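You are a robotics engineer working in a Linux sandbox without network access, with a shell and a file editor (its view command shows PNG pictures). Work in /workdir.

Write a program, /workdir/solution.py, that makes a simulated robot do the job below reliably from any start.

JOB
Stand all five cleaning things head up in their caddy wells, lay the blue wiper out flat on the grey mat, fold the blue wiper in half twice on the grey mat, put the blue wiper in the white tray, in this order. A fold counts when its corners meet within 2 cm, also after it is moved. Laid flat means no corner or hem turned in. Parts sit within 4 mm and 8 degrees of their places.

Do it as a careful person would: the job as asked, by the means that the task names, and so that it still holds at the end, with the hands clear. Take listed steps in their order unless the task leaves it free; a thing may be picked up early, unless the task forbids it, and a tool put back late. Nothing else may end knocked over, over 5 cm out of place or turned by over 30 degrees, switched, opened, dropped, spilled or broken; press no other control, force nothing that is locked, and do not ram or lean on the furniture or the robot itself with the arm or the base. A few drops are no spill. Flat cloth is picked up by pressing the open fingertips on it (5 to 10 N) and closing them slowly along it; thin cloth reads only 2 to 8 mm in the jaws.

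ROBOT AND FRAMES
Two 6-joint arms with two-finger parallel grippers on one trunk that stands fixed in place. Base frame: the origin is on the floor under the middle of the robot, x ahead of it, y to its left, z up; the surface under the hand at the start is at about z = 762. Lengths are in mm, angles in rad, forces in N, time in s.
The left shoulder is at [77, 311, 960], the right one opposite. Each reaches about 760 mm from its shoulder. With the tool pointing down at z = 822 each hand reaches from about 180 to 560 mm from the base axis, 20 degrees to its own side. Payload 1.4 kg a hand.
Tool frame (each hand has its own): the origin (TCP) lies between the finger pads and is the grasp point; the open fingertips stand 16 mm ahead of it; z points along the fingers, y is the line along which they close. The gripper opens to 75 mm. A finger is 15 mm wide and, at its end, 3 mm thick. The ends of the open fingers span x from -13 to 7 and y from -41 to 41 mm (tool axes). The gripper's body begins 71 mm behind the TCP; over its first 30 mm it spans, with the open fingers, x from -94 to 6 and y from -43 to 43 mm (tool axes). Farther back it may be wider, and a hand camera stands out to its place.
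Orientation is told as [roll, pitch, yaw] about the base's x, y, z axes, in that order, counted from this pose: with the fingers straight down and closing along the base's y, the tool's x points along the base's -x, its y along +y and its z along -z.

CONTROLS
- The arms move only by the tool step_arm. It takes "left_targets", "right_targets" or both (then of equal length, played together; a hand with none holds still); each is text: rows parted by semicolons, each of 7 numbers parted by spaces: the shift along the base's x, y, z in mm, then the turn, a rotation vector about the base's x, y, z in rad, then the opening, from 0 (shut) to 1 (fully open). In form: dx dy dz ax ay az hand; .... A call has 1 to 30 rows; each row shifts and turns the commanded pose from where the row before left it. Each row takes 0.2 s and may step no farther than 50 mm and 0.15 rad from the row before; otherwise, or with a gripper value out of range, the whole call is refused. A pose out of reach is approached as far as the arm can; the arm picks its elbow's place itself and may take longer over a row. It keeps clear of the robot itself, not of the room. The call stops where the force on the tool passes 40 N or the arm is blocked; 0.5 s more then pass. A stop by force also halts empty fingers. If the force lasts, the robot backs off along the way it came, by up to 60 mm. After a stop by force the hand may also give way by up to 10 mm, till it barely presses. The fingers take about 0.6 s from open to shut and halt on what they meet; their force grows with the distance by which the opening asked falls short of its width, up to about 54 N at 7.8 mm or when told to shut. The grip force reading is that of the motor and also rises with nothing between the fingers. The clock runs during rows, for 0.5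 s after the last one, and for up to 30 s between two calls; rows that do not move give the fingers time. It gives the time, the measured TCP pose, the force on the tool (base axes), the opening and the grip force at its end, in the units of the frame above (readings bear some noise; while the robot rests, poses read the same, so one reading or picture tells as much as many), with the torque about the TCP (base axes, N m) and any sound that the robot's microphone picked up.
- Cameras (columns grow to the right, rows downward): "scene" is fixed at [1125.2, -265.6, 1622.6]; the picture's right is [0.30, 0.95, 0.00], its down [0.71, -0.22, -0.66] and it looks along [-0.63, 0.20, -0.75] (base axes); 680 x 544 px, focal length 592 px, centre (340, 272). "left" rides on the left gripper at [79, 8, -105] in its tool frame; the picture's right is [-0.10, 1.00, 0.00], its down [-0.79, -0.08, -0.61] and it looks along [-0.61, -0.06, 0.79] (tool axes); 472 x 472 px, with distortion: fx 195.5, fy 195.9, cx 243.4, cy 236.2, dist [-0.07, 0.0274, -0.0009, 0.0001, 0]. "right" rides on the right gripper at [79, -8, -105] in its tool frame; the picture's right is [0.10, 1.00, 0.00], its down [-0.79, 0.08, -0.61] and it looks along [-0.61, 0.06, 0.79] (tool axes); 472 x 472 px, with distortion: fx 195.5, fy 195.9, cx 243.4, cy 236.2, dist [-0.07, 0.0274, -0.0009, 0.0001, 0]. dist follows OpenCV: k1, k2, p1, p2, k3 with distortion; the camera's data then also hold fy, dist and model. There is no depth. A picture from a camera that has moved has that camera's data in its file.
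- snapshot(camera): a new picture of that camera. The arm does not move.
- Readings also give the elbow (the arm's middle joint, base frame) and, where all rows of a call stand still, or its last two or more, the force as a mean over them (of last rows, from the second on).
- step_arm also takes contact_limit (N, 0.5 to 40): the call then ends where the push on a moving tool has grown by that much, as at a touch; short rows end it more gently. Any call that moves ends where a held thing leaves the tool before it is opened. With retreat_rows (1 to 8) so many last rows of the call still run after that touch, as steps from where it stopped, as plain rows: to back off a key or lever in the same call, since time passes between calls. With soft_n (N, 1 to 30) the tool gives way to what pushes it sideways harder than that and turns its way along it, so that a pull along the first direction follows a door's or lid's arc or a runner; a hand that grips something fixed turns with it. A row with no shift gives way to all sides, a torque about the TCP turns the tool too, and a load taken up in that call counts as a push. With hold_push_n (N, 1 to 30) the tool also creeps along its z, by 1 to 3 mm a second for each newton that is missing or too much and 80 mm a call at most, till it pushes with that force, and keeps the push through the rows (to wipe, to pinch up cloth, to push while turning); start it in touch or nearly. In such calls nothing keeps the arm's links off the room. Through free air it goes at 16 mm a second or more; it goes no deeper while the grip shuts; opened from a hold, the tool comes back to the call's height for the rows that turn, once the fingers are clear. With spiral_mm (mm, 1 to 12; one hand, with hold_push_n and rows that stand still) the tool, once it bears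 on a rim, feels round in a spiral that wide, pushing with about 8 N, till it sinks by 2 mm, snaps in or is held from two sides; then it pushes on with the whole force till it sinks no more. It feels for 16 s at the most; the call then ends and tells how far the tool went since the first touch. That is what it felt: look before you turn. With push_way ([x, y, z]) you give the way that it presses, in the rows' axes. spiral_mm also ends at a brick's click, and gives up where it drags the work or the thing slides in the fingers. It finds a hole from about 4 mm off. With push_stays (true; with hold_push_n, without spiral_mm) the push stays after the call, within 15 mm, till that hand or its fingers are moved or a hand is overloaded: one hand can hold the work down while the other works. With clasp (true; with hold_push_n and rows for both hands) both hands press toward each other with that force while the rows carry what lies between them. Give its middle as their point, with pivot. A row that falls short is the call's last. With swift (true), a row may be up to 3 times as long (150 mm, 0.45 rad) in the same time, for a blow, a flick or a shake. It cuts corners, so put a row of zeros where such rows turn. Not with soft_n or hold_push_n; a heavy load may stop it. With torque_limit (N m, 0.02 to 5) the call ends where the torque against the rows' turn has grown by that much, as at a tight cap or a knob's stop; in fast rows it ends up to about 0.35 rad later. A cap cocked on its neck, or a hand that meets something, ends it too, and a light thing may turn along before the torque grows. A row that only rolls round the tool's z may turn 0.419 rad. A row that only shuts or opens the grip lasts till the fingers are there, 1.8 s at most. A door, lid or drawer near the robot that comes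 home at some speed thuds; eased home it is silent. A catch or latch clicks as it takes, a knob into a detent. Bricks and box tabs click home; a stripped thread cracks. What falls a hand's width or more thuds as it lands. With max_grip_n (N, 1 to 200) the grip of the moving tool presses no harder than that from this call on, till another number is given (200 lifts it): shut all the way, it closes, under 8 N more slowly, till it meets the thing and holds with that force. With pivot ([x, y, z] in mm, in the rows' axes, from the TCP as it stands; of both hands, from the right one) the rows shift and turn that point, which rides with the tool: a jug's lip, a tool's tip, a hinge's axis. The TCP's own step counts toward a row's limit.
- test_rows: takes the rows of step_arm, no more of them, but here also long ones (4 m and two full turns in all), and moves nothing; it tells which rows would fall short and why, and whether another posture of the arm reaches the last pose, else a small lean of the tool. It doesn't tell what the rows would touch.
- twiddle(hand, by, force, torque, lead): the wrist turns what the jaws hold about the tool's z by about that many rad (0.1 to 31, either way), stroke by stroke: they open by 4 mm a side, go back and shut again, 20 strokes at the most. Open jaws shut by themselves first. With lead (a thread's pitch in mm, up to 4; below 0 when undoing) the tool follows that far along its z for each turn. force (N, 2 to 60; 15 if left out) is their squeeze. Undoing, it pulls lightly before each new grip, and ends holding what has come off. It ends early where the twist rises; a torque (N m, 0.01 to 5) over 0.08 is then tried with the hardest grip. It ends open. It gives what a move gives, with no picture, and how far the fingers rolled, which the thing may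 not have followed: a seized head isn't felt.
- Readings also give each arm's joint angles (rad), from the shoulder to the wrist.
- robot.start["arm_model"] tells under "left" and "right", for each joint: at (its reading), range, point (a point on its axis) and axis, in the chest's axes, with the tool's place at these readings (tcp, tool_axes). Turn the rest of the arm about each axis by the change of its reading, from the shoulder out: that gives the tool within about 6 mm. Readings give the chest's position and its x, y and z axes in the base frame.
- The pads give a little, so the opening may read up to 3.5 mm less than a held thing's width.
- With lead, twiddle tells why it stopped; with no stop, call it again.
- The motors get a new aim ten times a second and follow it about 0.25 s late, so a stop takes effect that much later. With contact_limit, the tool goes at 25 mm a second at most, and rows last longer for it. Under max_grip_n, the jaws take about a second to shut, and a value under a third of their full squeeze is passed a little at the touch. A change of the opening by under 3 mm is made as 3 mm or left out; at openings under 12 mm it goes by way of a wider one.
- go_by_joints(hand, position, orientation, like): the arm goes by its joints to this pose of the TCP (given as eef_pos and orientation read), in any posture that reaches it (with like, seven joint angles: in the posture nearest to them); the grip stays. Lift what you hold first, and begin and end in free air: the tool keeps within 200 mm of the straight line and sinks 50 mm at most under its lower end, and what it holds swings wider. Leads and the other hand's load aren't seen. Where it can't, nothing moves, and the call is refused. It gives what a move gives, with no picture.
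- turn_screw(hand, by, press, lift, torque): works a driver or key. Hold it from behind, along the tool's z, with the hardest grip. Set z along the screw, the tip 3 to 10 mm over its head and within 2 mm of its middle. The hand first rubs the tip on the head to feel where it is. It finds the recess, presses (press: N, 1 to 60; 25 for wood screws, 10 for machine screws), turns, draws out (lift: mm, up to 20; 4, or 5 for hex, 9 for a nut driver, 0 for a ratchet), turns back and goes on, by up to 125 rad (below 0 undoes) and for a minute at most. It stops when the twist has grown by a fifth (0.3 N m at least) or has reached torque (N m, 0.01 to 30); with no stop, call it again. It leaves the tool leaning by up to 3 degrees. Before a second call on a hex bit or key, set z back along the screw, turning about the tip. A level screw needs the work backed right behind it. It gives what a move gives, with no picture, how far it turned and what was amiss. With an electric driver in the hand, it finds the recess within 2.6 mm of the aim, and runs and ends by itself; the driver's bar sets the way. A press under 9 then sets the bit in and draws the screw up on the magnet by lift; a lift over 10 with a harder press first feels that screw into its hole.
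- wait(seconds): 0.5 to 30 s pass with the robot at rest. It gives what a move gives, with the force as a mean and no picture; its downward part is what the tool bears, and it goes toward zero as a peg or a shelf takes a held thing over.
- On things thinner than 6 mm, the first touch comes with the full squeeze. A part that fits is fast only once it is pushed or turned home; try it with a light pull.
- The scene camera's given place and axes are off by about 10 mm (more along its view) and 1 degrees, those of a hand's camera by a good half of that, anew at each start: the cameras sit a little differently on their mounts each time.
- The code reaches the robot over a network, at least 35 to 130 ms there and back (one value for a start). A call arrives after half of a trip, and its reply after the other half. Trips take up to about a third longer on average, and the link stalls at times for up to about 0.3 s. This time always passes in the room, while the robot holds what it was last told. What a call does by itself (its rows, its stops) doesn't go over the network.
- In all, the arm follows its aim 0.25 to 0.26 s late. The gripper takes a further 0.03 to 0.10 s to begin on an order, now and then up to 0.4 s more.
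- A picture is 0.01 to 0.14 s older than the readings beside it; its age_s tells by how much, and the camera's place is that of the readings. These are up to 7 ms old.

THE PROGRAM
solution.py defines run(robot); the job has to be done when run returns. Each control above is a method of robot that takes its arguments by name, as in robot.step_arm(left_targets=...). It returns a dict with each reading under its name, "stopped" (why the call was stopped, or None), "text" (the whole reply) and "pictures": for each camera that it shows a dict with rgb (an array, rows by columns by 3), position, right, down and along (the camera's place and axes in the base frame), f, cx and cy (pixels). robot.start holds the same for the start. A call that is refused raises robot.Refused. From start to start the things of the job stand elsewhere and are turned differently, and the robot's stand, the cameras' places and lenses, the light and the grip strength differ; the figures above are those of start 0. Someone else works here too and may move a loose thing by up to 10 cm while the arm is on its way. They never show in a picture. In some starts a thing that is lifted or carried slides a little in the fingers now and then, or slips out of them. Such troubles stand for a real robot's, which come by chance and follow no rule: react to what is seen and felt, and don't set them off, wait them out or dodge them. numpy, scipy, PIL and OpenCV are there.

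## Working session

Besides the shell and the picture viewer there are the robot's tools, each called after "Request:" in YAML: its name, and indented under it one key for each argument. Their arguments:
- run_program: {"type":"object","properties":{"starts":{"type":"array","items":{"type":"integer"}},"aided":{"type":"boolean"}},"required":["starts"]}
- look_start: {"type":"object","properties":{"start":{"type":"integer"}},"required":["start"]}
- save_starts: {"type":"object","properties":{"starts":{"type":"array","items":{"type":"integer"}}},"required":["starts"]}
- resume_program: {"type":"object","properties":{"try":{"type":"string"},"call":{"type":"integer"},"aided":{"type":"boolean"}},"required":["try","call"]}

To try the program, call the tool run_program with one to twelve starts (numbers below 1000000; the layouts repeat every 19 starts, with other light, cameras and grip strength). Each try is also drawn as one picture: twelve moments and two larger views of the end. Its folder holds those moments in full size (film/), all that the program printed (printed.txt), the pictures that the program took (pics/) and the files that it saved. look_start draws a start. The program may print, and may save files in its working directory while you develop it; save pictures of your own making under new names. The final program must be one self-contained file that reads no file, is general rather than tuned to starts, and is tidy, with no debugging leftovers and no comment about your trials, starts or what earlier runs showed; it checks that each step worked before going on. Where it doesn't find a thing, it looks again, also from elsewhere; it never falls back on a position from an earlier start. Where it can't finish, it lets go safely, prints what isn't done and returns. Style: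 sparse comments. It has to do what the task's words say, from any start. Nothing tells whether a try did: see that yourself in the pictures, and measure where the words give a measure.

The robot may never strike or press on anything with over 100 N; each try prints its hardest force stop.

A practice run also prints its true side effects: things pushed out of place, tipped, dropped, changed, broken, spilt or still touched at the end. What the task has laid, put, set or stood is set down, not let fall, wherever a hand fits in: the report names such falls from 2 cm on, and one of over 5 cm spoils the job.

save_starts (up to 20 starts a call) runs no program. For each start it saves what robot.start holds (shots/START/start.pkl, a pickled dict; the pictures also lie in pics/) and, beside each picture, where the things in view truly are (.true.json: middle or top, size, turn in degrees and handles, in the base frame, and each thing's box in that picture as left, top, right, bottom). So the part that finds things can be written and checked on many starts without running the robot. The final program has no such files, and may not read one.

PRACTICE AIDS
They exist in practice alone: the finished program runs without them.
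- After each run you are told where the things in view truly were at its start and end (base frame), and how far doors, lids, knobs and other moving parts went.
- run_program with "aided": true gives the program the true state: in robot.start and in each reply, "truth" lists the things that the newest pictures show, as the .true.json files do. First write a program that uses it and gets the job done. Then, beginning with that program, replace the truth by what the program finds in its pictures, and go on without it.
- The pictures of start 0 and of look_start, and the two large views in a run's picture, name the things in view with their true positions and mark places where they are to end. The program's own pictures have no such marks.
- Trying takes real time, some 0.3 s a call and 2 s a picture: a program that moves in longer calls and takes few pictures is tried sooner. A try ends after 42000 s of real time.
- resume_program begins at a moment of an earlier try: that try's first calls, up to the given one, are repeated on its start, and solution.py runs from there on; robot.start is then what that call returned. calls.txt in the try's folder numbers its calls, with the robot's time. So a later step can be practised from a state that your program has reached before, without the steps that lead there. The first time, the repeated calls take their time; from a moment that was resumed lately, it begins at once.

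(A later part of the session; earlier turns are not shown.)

```bash
cd /workdir && cat src/folds.py src/main.py
```

```text
def blade(tip, course, pitch, gap=0.0, flip=0.0):
    """The hand on its side, pointing along the course, with its lower fingertip at this point; then turned over about x."""
    T = at_tip(vec(*tip), rot(-flip * X) @ tool_pose((0, 0, 0), course - np.pi / 2, np.pi / 2 - pitch, course)[:3, :3])
    return shifted(T, gap / 2 * T[:3, 1])


def frame_at(point, left):
    return pose(point, rot((bearing(left) - np.pi / 2) * Z))


class Folder(Wiper):
    """Folds the blue wiper and puts it away."""

    COURSES = (1.15, 1.3, 1.45, 1.57)

    def __init__(self, rig):
        super().__init__(rig)
        self.stage = 0

    @staticmethod
    def lying_down(tip):
        return [blade(tip + shift, *rest) for shift, *rest in ((8 * Z, 0.35, 0.6), (vec(4, 0, 6), 0.45, 0.55, 66))]

    @staticmethod
    def furrow(far_right, course):
        """The lower finger's way along under the strip's right end."""
        spots = (((-130, 20, 4), 0.8, 0.52), ((-129, 18, 3), course, 0.44), ((-63, 18, 3), course, 0.44), ((-60, 25, 4), course, 0.44))
        return [far_right @ blade(*spot, 66) for spot in spots]

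    def fold_once(self):
        """Lays the wiper down doubled, with the crease toward the robot; the right hand's lower finger stays under it."""
        rig, arm = self.rig, self.right
        corners = np.array([(x, y, 0) for x in (-15, 137) for y in (-155, 141)])
        places = itertools.product(self.COURSES[:3], (0.1, 0.2, 0), (20, 30, 10, 0, -15), (375, 350, 400))
        ends = ((course, pose((x, self.mat[1] + dy, MAT_TOP), rot(turn * Z))) for course, turn, dy, x in places)
        ends = [end for course, end in ends if self.on_mat(apply(end, corners), 10)
                and rig.allows({arm: end @ (self.lying_down(-133 * Y) + self.furrow(pose((140, -163, 0)), course))}, 4, gap=66)]
        self.lift_ridge(0.507)
        self.lay_doubled(self.sideways, SIDE / 2 - 21, ends)
        frame = frame_at(vec(*tip_of(arm.aim)[:2], MAT_TOP), self.left.tip - arm.tip)
        self.slip_off(self.left)
        rig.park(self.left)
        shut, opened = frame @ self.lying_down(0 * Y)
        rig.move({arm: shut}, 10)
        rig.play({arm: between(shut, opened, 8)}, {arm: np.linspace(0, 66 / 75, 9)[1:]})
        STATE["tag"] = "half"; rig.look("right")  #DBG
        size, stray, blunt = self.glance(MAT_TOP + 2).misfit(SIDE, SIDE / 2)
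        pairs(self, 1); log("NOTE misfit", round(size), round(stray), blunt.round(), self.on_mat(), (arm.tip - self.mat * Y).round(), round(bearing(frame[:3, 0]), 2))  #DBG
        if size > 25 or blunt[1:].max() > 18 or not self.on_mat():
            raise Trouble("the first fold came out askew")

    def slide(self, poses, lag=0 * Z):
        """Slides the lower finger over the mat."""
        arm = self.right
        self.holds[arm] = None
        if not self.rig.move({arm: [shifted(arm.pushing(T, -1.2 * Z), lag) for T in poses]}, 7):
            raise Trouble("the finger doesn't get under the blue wiper")
        STATE["tag"] = "under"; log("NOTE under", arm.tip - tip_of(poses[-1]), arm.force)  #DBG

    def clamp(self, T):
        """Shuts the hand on what lies on its lower finger."""
        rig, arm = self.rig, self.right
        shut = shifted(T, 15 * Z - arm.opening * 75 / 2 * T[:3, 1])
        shut = at_tip(tip_of(shut), shut[:3, :3] @ rot(0.05 * X))
        rig.play({arm: between(arm.aim, shut, 7)}, {arm: np.linspace(arm.opening, 0, 8)[1:]})
        rig.grip({arm: 0.0})
        STATE["tag"] = "shut"; rig.look("right"); log("NOTE clamp", arm.gap)  #DBG
        self.check_holds()

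    def pushed_along(self, frame):
        """How far the strip's right end lies from this frame, going by its near corner beside the right hand."""
        grid = np.stack(np.meshgrid(np.arange(-190, -40), np.arange(-25, 110), [3]), -1)[:, :, 0]
        blue = self.rig.look("right").evidence(apply(frame, grid), "wiper")[0] > 0.5
        column = min(int(np.median(blue[70:].argmax(1))), 110)
        row = int(np.median(blue[:, column + 8:column + 30].argmax(0)))
        log("NOTE pushed", grid[row, column] + (146, 3, 0))  #DBG
        return np.clip(grid[row, column] + (146, 3, 0), (-12, -8, 0), (45, 22, 0))

    def plough(self):
        """Slides the lower finger from the crease to beyond the middle of the strip's right end, and clamps it there."""
        rig, arm = self.rig, self.right
        _, far_right, far_left, _ = self.sheet.quad()
        frame = frame_at(far_right, far_left - far_right)
        course = max(self.COURSES, key=lambda course: min(5, rig.clearance({arm: self.furrow(frame, course)}, 66).min()))
        for first in (0, 3, 3):
            poses = self.furrow(frame, course)[first:]
            self.slide(poses)
            shift = self.pushed_along(frame)
            frame = frame @ pose(shift)
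            if shift[0] < 5 or not rig.allows({arm: self.furrow(frame, course)[3:]}, -4, gap=66):
                break
        self.clamp(poses[-1])
        return frame, course

    def trailing(self, left):
        """The frame of the two corners at the strip's trailing end, going by its crease."""
        sheet = self.glance(MAT_TOP + 2)
        sheet.blue[(sheet.GRID - self.right.tip) @ left < 100] = 0
        sheet.trace()
        STATE["tag"] = "drawn"  #DBG
        sheet.refine(self.close_view(self.left, sheet.middle + 30 * left), sheet.middle + 30 * left, 160)
        self.rig.park(self.left)
        near_right, _, far_left, near_left = sheet.quad()
        frame = frame_at(near_left, near_left - near_right) @ pose(146 * X)
        pairs(self, "drawn"); LOG[-1]["frame"] = frame; log("NOTE trailing", apply(inv(frame), far_left).round(), sheet.misfit(SIDE, SIDE)[2].round())  #DBG
        if norm(far_left - frame[:3, 3]) > 14 or np.linalg.norm(sheet.ring - far_left, axis=1).min() > 16:
            raise Trouble("the first fold came out askew")
        return frame

    def fold_again(self):
        """Clamps the strip's right end, draws the strip within reach and turns the end over like a page."""
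        rig, arm = self.rig, self.right
        frame, course = self.plough()
        x, depth, _ = apply(inv(frame), arm.tip) - 2 * X
        if x < -80:
            raise Trouble("the finger doesn't get under the blue wiper")
        turn = ((-252, 42, 0.6), (-219, 58, 1.2), (-174, 62, 1.55), (-124, 62, 1.55), (-66, 50, 1.3), (-3 - depth, 22, 1.1))
        arc = lambda frame: [frame @ blade((x, y, z), course, 0.47, 0, flip) for y, z, flip in turn]
        back = next((back for back in range(0, 170, 10) if arm.reaches(arc(frame @ pose((SIDE - 40 - back) * Y))[-3:], 0).all()), 170)
        log("NOTE course", course, "back", back, "x", round(x), round(depth)); LOG[-1]["clamp"] = (x, depth)  #DBG
        if back:
            self.carry({arm: [frame @ blade((x, y, 36), course, 0.47) for y in (25, 30 - back)]}, 14)
        frame = self.trailing(frame[:3, 1])
        self.carry({arm: arc(frame)}, 15)
        rig.settle({arm: arc(frame)[-1]}, 2, 2)
        STATE["tag"] = "arc"; rig.look("scene"); log("NOTE arc", apply(inv(frame), arm.tip))  #DBG
        rig.play({arm: leaned(arm, between(arm.aim, shifted(arm.aim, 30 * frame[:3, 1] + 12 * Z), 5))}, {arm: np.linspace(0.15, 0.7, 5)})
        self.withdraw(arm)
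        neat = self.folded()
        log("NOTE quad", apply(inv(frame), self.sheet.quad())[:, :2].round().astype(int).tolist())  #DBG
        if not (neat and self.on_mat()):
            raise Trouble("the second fold came out askew")

    def close_view(self, arm, point, distance=110):
        rig, way = self.rig, bearing(point - arm.chain.base)
        poses = (tool_pose(point, way / 2, lean, way) @ pose((-30, 0, -distance - more)) for more in (0, 50, 100) for lean in np.arange(0, 1.1, 0.05))
        goal = next((T for T in poses if rig.allows({arm: [T]}, 15, gap=75)), None)
        if goal is None:
            return rig.look("scene")
        rig.travel(arm, goal, 1.0)
        rig.wait(0.5)
        return rig.learn(arm)

    def folded(self, z=MAT_TOP + 4):
        sheet = self.survey(z)
        STATE["tag"] = "packet"  #DBG
        sheet.refine(self.close_view(self.right, sheet.middle), sheet.middle, 150)
        size, stray, blunt = sheet.misfit(SIDE / 2, SIDE / 2)
        pairs(self, 2); log("NOTE misfit", round(size), round(stray), blunt.round(), self.on_mat())  #DBG
        STATE["tag"] = "stack"; self.close_view(self.right, 0.7 * sheet.quad()[2] + 0.3 * sheet.middle - 25 * X, 75)  #DBG
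        return size < 21 and stray < 16 and blunt.max() < 18

    def scoop(self, wanted):
        """Clamps all four layers of the packet at its second crease, with the hand as near to this course as there is room."""
        rig, arm = self.rig, self.right
        near_right, far_right, far_left, near_left = self.sheet.quad()
        frame = frame_at((near_right + far_right) / 2, far_left + near_left - far_right - near_right)
        way = lambda course: [frame @ blade(((depth - 75) / np.tan(max(course, 1.15)), depth, 2), course, 0.39, 66) for depth in (-20, -10, 78)]
        courses = sorted((0.85, 1.0, *self.COURSES), key=lambda course: abs(course - wanted))
        course = next((course for course in courses if rig.allows({arm: way(course)}, 3, gap=66)), None)
        if course is None:
            raise Trouble("there is no room to take the folded wiper")
        rig.travel(arm, shifted(way(course)[0], 50 * Z), 66 / 75)
        self.slide(way(course), self.lower({arm: way(course)[0]})[arm])
        rig.look("right")  #DBG
        self.clamp(way(course)[-1])
        return frame[:3, 1], course

    def put_away(self):
        """Trails the packet low, crease first, over the tray's rim and draws the finger out from under it."""
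        rig, arm = self.rig, self.right
        rig.park()
        tray = locate_tray(rig)
        tray = pose(vec(*tray[:2, 3], TABLE + 4), rot(wrap(4 * bearing(tray[:3, 0])) / 4 * Z))
        held = lambda frame, spot, course, flip=0.5: frame @ blade(spot, course, 0, 0, flip)
        # The hand turns the packet so that its open edges trail, as far as the wrist allows.
        turned = lambda frame, spots, most: next((c for c in np.arange(most, 0.6, -0.05) if arm.reaches([held(frame, spot, c) for spot in spots]).all()), 0.6)
        final = turned(tray, ((0, 185, 30), (0, -50, 30)), 1.25)
        left, course = self.scoop(final - 0.05)
        start, gate, final = vec(*arm.tip[:2], MAT_TOP), apply(tray, 185 * Y), min(final, course + 0.1)
        spots = [start + share * level(gate - start) + 35 * Z for share in (0.3, 0.65)]
        self.carry({arm: [held(frame_at(start, left), (0, -15, 35), course),
                          *(held(np.eye(4), spot, turned(np.eye(4), [spot], course + bearing(start - gate) - np.pi / 2)) for spot in spots),
                          held(tray, (0, 185, 40), final), held(tray, (0, 135, 42), final)]}, 16)
        STATE["tag"] = "gate"; rig.look("scene")  #DBG
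        self.carry({arm: [held(tray, (0, 90, 42), final), held(tray, (0, 45, 38), final)]}, 16)
        ring = apply(inv(tray), self.glance(TABLE + 27).ring)
        tip = apply(inv(tray), arm.tip)
        x = np.clip(tip[0] - (ring[:, 0].min() + ring[:, 0].max()) / 2, -25, 25)
        y = np.clip(tip[1] - ring[:, 1].max() + 72, -62, 0)
        log("NOTE over rim", tip.round(), ring[:, :2].min(0), ring[:, :2].max(0), round(x), round(y), course, round(final, 2))  #DBG
        ways = ({arm: [held(tray, (x, y, 22), final, flip), held(tray, (x - 25, y - 55, 46), final, flip)]} for flip in (0.5, 0.65, 0.8, 0.95))
        down, out = self.first_allowed(ways, margin=6)[arm]
        self.carry({arm: down}, 14)
        STATE["tag"] = "down"; rig.look("scene")  #DBG
        rig.play({arm: leaned(arm, between(down, out, 8))}, {arm: 0.35})
        self.withdraw(arm)
        neat, ring = self.folded(TABLE + 8), apply(inv(tray), self.sheet.ring)
        log("NOTE in tray", ring[:, :2].min(0), ring[:, :2].max(0))  #DBG
        if not neat or np.abs(ring[:, :2]).max() > 118:
            raise Trouble("the blue wiper doesn't lie folded in the tray")

    def finish(self):
        """Goes through the stages, and begins anew where the folds have come apart."""
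        stages, setbacks, again = (self.spread, self.fold_once, self.fold_again, self.put_away), 0, False
        if self.stage == 2: self.glance(MAT_TOP + 2); self.holds[self.right] = None  #DBG
        elif self.stage == 3: self.folded()  #DBG
        elif self.stage: self.survey()  #DBG
        while self.stage < len(stages):
            checkpoint(self.rig, "stage%d" % self.stage, stage=self.stage, layered=self.layered)  #DBG
            try:
                stages[self.stage]()
                self.stage += 1
            except Trouble as trouble:  #DBG
                log("TROUBLE SETBACK", trouble, why())  #DBG
                """  #DBG
            except Trouble:
                """  #DBG
                self.let_go()
                setbacks += 1
                if setbacks > 10 or not self.stage:
                    raise
                worth_a_look, again = self.stage == 3 and not again, False
                with suppress(Trouble):
                    again = worth_a_look and self.folded()
                if not again:
                    self.stage, self.layered, self.doubled = 0, self.stage > 1, self.stage == 1
def prepare(rig):
    """Finds the mat and the tray, and measures both arms against the mat."""
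    if not rig.find_mat():
        rig.park()
        if not rig.find_mat():
            raise Trouble("the grey mat isn't in sight")
    rig.park(rig.left)
    for arm in (rig.right, rig.left):
        rig.calibrate(arm)
        e = arm.error; log(arm.side, len(arm.sightings), len(arm.tips), np.degrees(e[:6]), e[6:9], np.degrees(e[9:12]), e[12:15], np.degrees(e[15:18]))  #DBG
        rig.park(arm)
    locate_tray(rig)
    checkpoint(rig, "cal")  #DBG


def work(rig, undone):
    """Does the job, striking each step off the list once the pictures show it done."""
    if not RESUME: prepare(rig)  #DBG
    if "stage" not in STATE.get("more", {}): left = Stower(rig).stow_all(); log("LEFT", left); seats(rig)  #DBG
    else: left = []  #DBG
    """  #DBG
    prepare(rig)
    left = Stower(rig).stow_all()
    """  #DBG
    if left:
        raise Trouble("not in the caddy: " + ", ".join(left))
    del undone[0]
    folder = Folder(rig)
    folder.__dict__.update(STATE.get("more", {}))  #DBG
    try:
        folder.finish()
        while log("NOTE DONE") or rig.reply["t"] < CYCLE: folder.stage, folder.layered = 0, True; folder.finish()  #DBG
    finally:
        del undone[:folder.stage]


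def run(robot):
    undone = ["standing the cleaning things in their wells", "laying the blue wiper out flat", "the first fold",
              "the second fold", "putting the blue wiper in the tray"]
    rig, STATE["more"] = restore(robot) if RESUME else (Rig(Spy(robot)), {})  #DBG
    """  #DBG
    rig = Rig(robot)
    """  #DBG
    try:
        work(rig, undone)
    except (Trouble, robot.Refused) as trouble:
        print(f"Stopped: {trouble}.")
        log("TROUBLE END", trouble, why())  #DBG
        with suppress(Trouble, robot.Refused):
            rig.park()
    except Late: log("TROUBLE LATE")  #DBG
    except Exception: import traceback; log(traceback.format_exc()[-700:]); print("EXCEPTION")  #DBG
    log("NOTE END", len(undone)); dump(rig)  #DBG
    print("Not done: " + "; ".join(undone) + "." if undone else "The job is done.")
```

```bash
cd /workdir && cat fake.py tf.sh m.sh build.py; cat src/debug.py; ls src
```

```text
exec(open('dev.py').read())
class Fake:
    """kinematic stand-in"""
    class Refused(Exception): pass
    def __init__(s,start):
        s.start=start; s.n=0; s.truth=None; s.t=0; s.state={k:v for k,v in start.items() if k.startswith(('left','right'))}
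        s.T={a:pose(start[a+'_eef_pos'],Rotation.from_euler('xyz',start[a+'_orientation']).as_matrix()@TOOL_DOWN) for a in SIDES}; s.gap={a:75 for a in SIDES}; s.taut=None
    def reply(s):
        s.n+=1; r=dict(s.state,stopped=None,t=s.t)
        T=dict(s.T)
        if max(s.gap.values())<3 and s.taut:
            d=T['left'][:3,3]-T['right'][:3,3]; e=max(0,norm(d)-s.taut)*unit(d)/2; T={'left':shifted(T['left'],-e),'right':shifted(T['right'],e)}
        for a in SIDES:
            r[a+'_eef_pos']=T[a][:3,3]; r[a+'_orientation']=Rotation.from_matrix(T[a][:3,:3]@TOOL_DOWN).as_euler('xyz'); r[a+'_finger_gap']=s.gap[a]
        return r
    def step_arm(s,**k):
        for a in SIDES:
            if a+'_targets' in k:
                rows=[np.array(r.split(),float) for r in k[a+'_targets'].split(';')]
                for r in rows:
                    assert norm(r[:3])<=50 and norm(r[3:6])<=0.15 and 0<=r[6]<=1
                    s.T[a]=nudged(s.T[a],r[:6]); s.gap[a]=max(2,75*r[6])
        s.t+=0.2*len(rows)+0.5; return s.reply()
    def wait(s,seconds): return s.reply()
    def snapshot(s,camera):
        p=s.start['pictures'][camera]; return dict(pictures={camera:{**p,'rgb':np.zeros((8,8,3),np.uint8)}})
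def log(*a): print(*a)
def record(*a): pass
def checkpoint(*a,**k): pass
def judge(*a): pass
def report(*a): pass
def fake_rig(cp):
    D=pickle.load(open(cp,'rb')); f=Fake(D['start']); rig=Rig(f); rig.mat,rig.scene_pose,rig.gains=Body(MAT,D['mat']),D['scene'],D['gains']
    rig.solids={n:Body({**SHAPES,'caddy':CADDY,'tray':TRAY,'rest':REST}[n],T) for n,T in D['solids'].items()}
    for s,a in rig.arms.items(): a.__dict__.update(D['arms'][s]); f.T[s]=a.command
    rig.note(f.reply()); return rig,D
def logged_sheet(run,n):
    return Sheet(view_of(next(e for e in load_run(run)['log'] if e['n']==n)))
Sheet.refine=lambda *a:None
Rig.learn=lambda *a:None
def poly(pts):
    S=Sheet.__new__(Sheet); S.z=MAT_TOP
    m=np.zeros(S.GRID.shape[:2],np.uint8); cv2.fillPoly(m,[np.int32((np.array(pts)[:,:2]-S.GRID[0,0,:2])[:,::-1]/S.CELL)],1); S.blue=np.float32(m); S.trace(); return S
def rect(c,a,b): return poly([c+vec(i*a/2,j*b/2,0) for i,j in ((1,1),(1,-1),(-1,-1),(-1,1))])
def layout_rig(n,stowed=True):
    start=pickle.load(open(f'shots/{n}/start.pkl','rb')); T={}
    for f in glob.glob(f'shots/{n}/pics/*.true.json'): T.update(tdict(json.load(open(f))['things']))
    f=Fake(start); rig=Rig(f); rig.note(f.reply()); rig.T=T
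    rig.mat=Body(MAT,pose(vec(*T['grey mat']['top'][:2],MAT_TOP))); t=T['wiper tray']
    rig.solids['tray']=Body(TRAY,pose(vec(*t['top'][:2],TABLE),rot(np.radians(t['yaw'])*Z)))
    C=rig.solids['caddy']=Body(CADDY,truth_pose(T['cleaning caddy']))
    for k,sh in SHAPES.items(): rig.solids[k]=Body(sh,C.pose@pose((WELLS[k][0],0,4)) if stowed else truth_pose(T[k]))
    return rig
./m.sh >/dev/null; (python3 t_f.py 0 1 2 3 4 5 6 7 8 > /tmp/a.txt 2>&1 & python3 t_f.py 9 10 11 12 13 14 15 16 17 18 > /tmp/b.txt 2>&1; wait); cat /tmp/a.txt /tmp/b.txt | sed 's/np.float64//g'
#!/bin/bash
# m.sh [final | checkpoints...] builds the real program (dev build unless final)
python3 /workdir/build.py /workdir/src/main.py "$@"
import sys,re,base64,zlib,glob
# build.py main.py [final | checkpoint-file]: concatenates the parts
parts=open('/workdir/parts.txt').read().split()
final=len(sys.argv)>2 and sys.argv[2]=='final'
txt=[open(f'/workdir/src/{p}.py').read().rstrip('\n') for p in parts if not(final and p=='debug')]+[open(sys.argv[1]).read().rstrip('\n')]
s='\n\n\n'.join(txt)+'\n'
if final: s=''.join(l for l in s.splitlines(True) if '#DBG' not in l)
elif len(sys.argv)>2:
    fs=[sorted(glob.glob(g))[-1] for g in sys.argv[2:]]; print('resume from',fs)
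    s=s.replace('RESUME = None','RESUME = %r'%[base64.b64encode(zlib.compress(open(f,'rb').read())) for f in fs])
open('/workdir/solution.py','w').write(s); compile(s,'solution.py','exec')
import pickle, os, base64, zlib
np.set_printoptions(precision=1, suppress=True, linewidth=200)
LOG = []
STATE = {}
def log(*a):
    with open("dbg.txt", "a") as f:
        print("[%.0f #%d]" % (STATE["rig"].reply.get("t", 0), STATE["rig"].robot.n) if "rig" in STATE else "", *a, file=f)
class Spy:
    def __init__(s, robot):
        s.r = robot; s.start = robot.start; s.Refused = robot.Refused; s.truth = robot.start.get("truth"); s.n = 0
    def __getattr__(s, name):
        f = getattr(s.r, name)
        def call(**k):
            r = f(**k); s.n += 1
            if name == "snapshot": s.truth = r.get("truth")
            return r
        return call
def record(rig, view, picture):
    STATE["rig"] = rig
    view.number = rig.robot.n
    LOG.append(dict(n=rig.robot.n, cam=view.name, view=view, lens={k: v for k, v in picture.items() if k != "rgb"}, gain=rig.gains[view.name].copy(),
                    truth=rig.robot.truth, tools={s: a.pose for s, a in rig.arms.items()}, gaps={s: a.gap for s, a in rig.arms.items()},
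                    joints={s: a.joints for s, a in rig.arms.items()}, t=rig.reply.get("t"), tag=STATE.get("tag")))
    for e in LOG[-12:-11]:
        if "view" in e: e["pose"] = e.pop("view").pose
def dump(rig, **more):
    out = [{**{k: v for k, v in e.items() if k != "view"}, **({"pose": e["view"].pose} if "view" in e else {})} for e in LOG]
    arms = {s: dict(error=a.error, doubt=a.doubt, mount=a.mount, tips=[t[:2] for t in a.tips], sightings=a.sightings) for s, a in rig.arms.items()}
    start = {k: v for k, v in rig.robot.start.items() if k != "pictures"}
    pickle.dump(dict(log=out, arms=arms, mat=rig.mat.pose if rig.mat else None, scene=rig.scene_pose, start=start, gains=rig.gains, **more), open("log.pkl", "wb"))
def truth(rig, name):
    return next((t for t in rig.robot.truth or [] if name in t["name"]), None)
def checkpoint(rig, name, **more):
    """Saves what a resumed run needs."""
    st = STATE.get("start") or rig.robot.start
    start = {k: v for k, v in st.items() if k not in ("pictures", "text")}
    start["pictures"] = {c: {**p, "rgb": np.zeros((4, 4, 3), np.uint8)} for c, p in st["pictures"].items()}
    arms = {s: dict(error=a.error, doubt=a.doubt, sightings=a.sightings, tips=[t[:2] for t in a.tips], opening=a.opening, command=a.command) for s, a in rig.arms.items()}
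    pickle.dump(dict(n=rig.robot.n, t=rig.reply.get('t', 0), start=start, arms=arms, mat=rig.mat.pose, scene=rig.scene_pose, gains=rig.gains, solids={n: b.pose for n, b in rig.solids.items()}, more=more), open(f"cp_{rig.robot.n:04d}_{name}.pkl", "wb"))
def restore(robot):
    Ds = [pickle.loads(zlib.decompress(base64.b64decode(r))) for r in RESUME]
    D = min(Ds, key=lambda D: sum(norm(np.array(D['start']['arm_model'][s]['tcp']) * 0 + D['arms'][s]['command'][:3, 3] - robot.start[s + '_eef_pos']) for s in SIDES) + 10 * abs(D.get('t', 0) - robot.start['t']))
    spy = Spy(robot); now = spy.start; spy.start = STATE["start"] = D["start"]; spy.n = D["n"]
    rig = Rig(spy); STATE["rig"] = rig
    rig.mat, rig.scene_pose, rig.gains = Body(MAT, D["mat"]), D["scene"], D["gains"]
    rig.solids = {n: Body({**SHAPES, 'caddy': CADDY, 'tray': TRAY, 'rest': REST}[n], T) for n, T in D.get('solids', {}).items()}
    rig.note(now)
    for s, a in rig.arms.items():
        a.__dict__.update(D["arms"][s]); v = View(D["start"]["pictures"][s]); a.tips = [(*t, v.pixels) for t in a.tips]
    return rig, D["more"]
def fixed(rig, p):
    c = np.array(next(t for t in rig.robot.start['truth'] if t['name'] == 'grey mat')['top']); c[2] = MAT_TOP
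    return apply(rig.mat.pose @ inv(pose(c)), p)
def own_corners(rig):
    t = truth(rig, 'blue wiper')
    return t and fixed(rig, np.array(t['own_corners']))
def report(w):
    t = truth(w.rig, 'blue wiper'); S = w.sheet
    if not t: return log('SURVEY area %.2f' % (S.area / SIDE ** 2), np.hstack(S.misfit(SIDE, SIDE)).round())
    c = STATE['own'] = own_corners(w.rig); d = np.linalg.norm(c[:, None] - c, axis=2); q = S.quad()
    log('SURVEY open', t['lies_open'], 'area %.2f' % (S.area / SIDE ** 2), 'misfit', np.hstack(S.misfit(SIDE, SIDE)).round(), 'quad', np.linalg.norm(q - np.roll(q, 1, 0), axis=1).round(),
        'D', d[np.triu_indices(4, 1)].round(), 'z', (c[:, 2] - MAT_TOP).round(), 'top', t['top_z'])
def miss_of(w):
    if 'own' not in STATE: return ''
    return np.linalg.norm(w.sheet.quad()[:, None] - STATE['own'], axis=2).min(1).round()
def pairs(w, tag):
    c = own_corners(w.rig)
    if c is None: return log('PAIRS', tag, 'unseen')
    d = np.linalg.norm(c[:, None] - c, axis=2)[np.triu_indices(4, 1)]; e = np.linalg.norm((c[:, None] - c)[..., :2], axis=2)[np.triu_indices(4, 1)]
    log('PAIRS', tag, d[d < 100].round(), 'xy', e[d < 100].round(), 'rel', (c - vec(*c[0, :2], MAT_TOP)).round().astype(int).tolist())
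def judge(w, what, *points):
    LOG[-1].setdefault('marks', []).extend(points)
    if 'own' in STATE:
        d = np.linalg.norm((np.array(points)[:, None] - STATE['own'])[..., :2], axis=2); log('CHOICE', what, d.argmin(1), d.min(1).round())
def why():
    if 'asked' not in STATE: return ''
    rig, paths, o = STATE['asked']; b = {a: a.balls(np.array(paths[a]) if a in paths else [a.aim], o.get('gap')) for a in rig.arms.values()}; out = []
    for a, p in paths.items():
        q = a.joints_for(np.array(p)); m = a.chain.margin(q); j = np.minimum(q - a.chain.range[:, 0] - vec(0, 0, .25, 0, .1, 0), a.chain.range[:, 1] - q)[m.argmin()].argmin()
        near = min((room(b[a], [s]).min(), n) for n, s in rig.solids.items())
        out.append('%s reach %.2f %d/%d j%d beam %.0f room %.0f %s' % (a.side[0], m.min(), m.argmin(), len(m), j, room(b[a], []).min(), *near))
    return '; '.join(out) + ' apart %.0f' % apart(*b.values()).min()
RESUME = None
def compare(rig, tag, name, b, *more):
    t = truth(rig, name)
    if b is None: return log(tag, name, 'NONE')
    LOG[-1].setdefault('bodies', {})[name] = b.pose
    d = '' if not t else '%s tilt %.0f/%.0f' % (apply(b.pose, t['size'][2] / 2 * Z) - fixed(rig, np.array(t['centre'])), np.degrees(np.arccos(b.pose[2, 2])), t['tilt'])
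    log(tag, name.split()[-1][:3], 's%.2f f%.0f u%.2f' % (b.share, b.found, b.support), d, *more)
def seats(rig):
    T = {}
    for e in LOG[-6:]: T.update({t['name']: t for t in e['truth'] or []})
    if 'cleaning caddy' not in T: return
    c = T['cleaning caddy']; C = pose(c['centre'], rot(np.radians(c['yaw']) * Z)); out = []
    for n in SHAPES:
        t = next((t for k, t in T.items() if n in k), None)
        out.append(n.split()[1][:3] + (' ?' if not t else ' %s t%.0f' % ((apply(inv(C), t['centre']) - vec(WELLS[n][0], 0, t['size'][2] / 2 - 18)).round().astype(int).tolist(), t['tilt'])))
    log('SEATS', *out)
def trace(rig, arm, rows, o):
    with open('trace.txt', 'a') as f:
        q = arm.chain.inverse(arm.command)
        print('#%d %.1f %s n%d' % (rig.robot.n, rig.reply['t'], arm.side[0], len(rows)), 'd', np.sum(rows, 0)[:3], 'lag', (arm.command - arm.reading)[:3, 3], 'q', np.degrees(q - arm.joints).round(2).tolist(), 'F', arm.force, o or '', rig.reply['stopped'] or '', file=f)
CAP, CYCLE = 1350, 1100
class Late(Exception): pass
def late():
    if STATE["rig"].reply["t"] > CAP: raise Late
arm.py
cam.py
cloth.py
debug.py
exp_v.py
exp_z.py
find.py
folds.py
geom.py
kin.py
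lab.py
main.py
models.py
plan.py
rig.py
shape.py
sheet.py
space.py
stow.py
```

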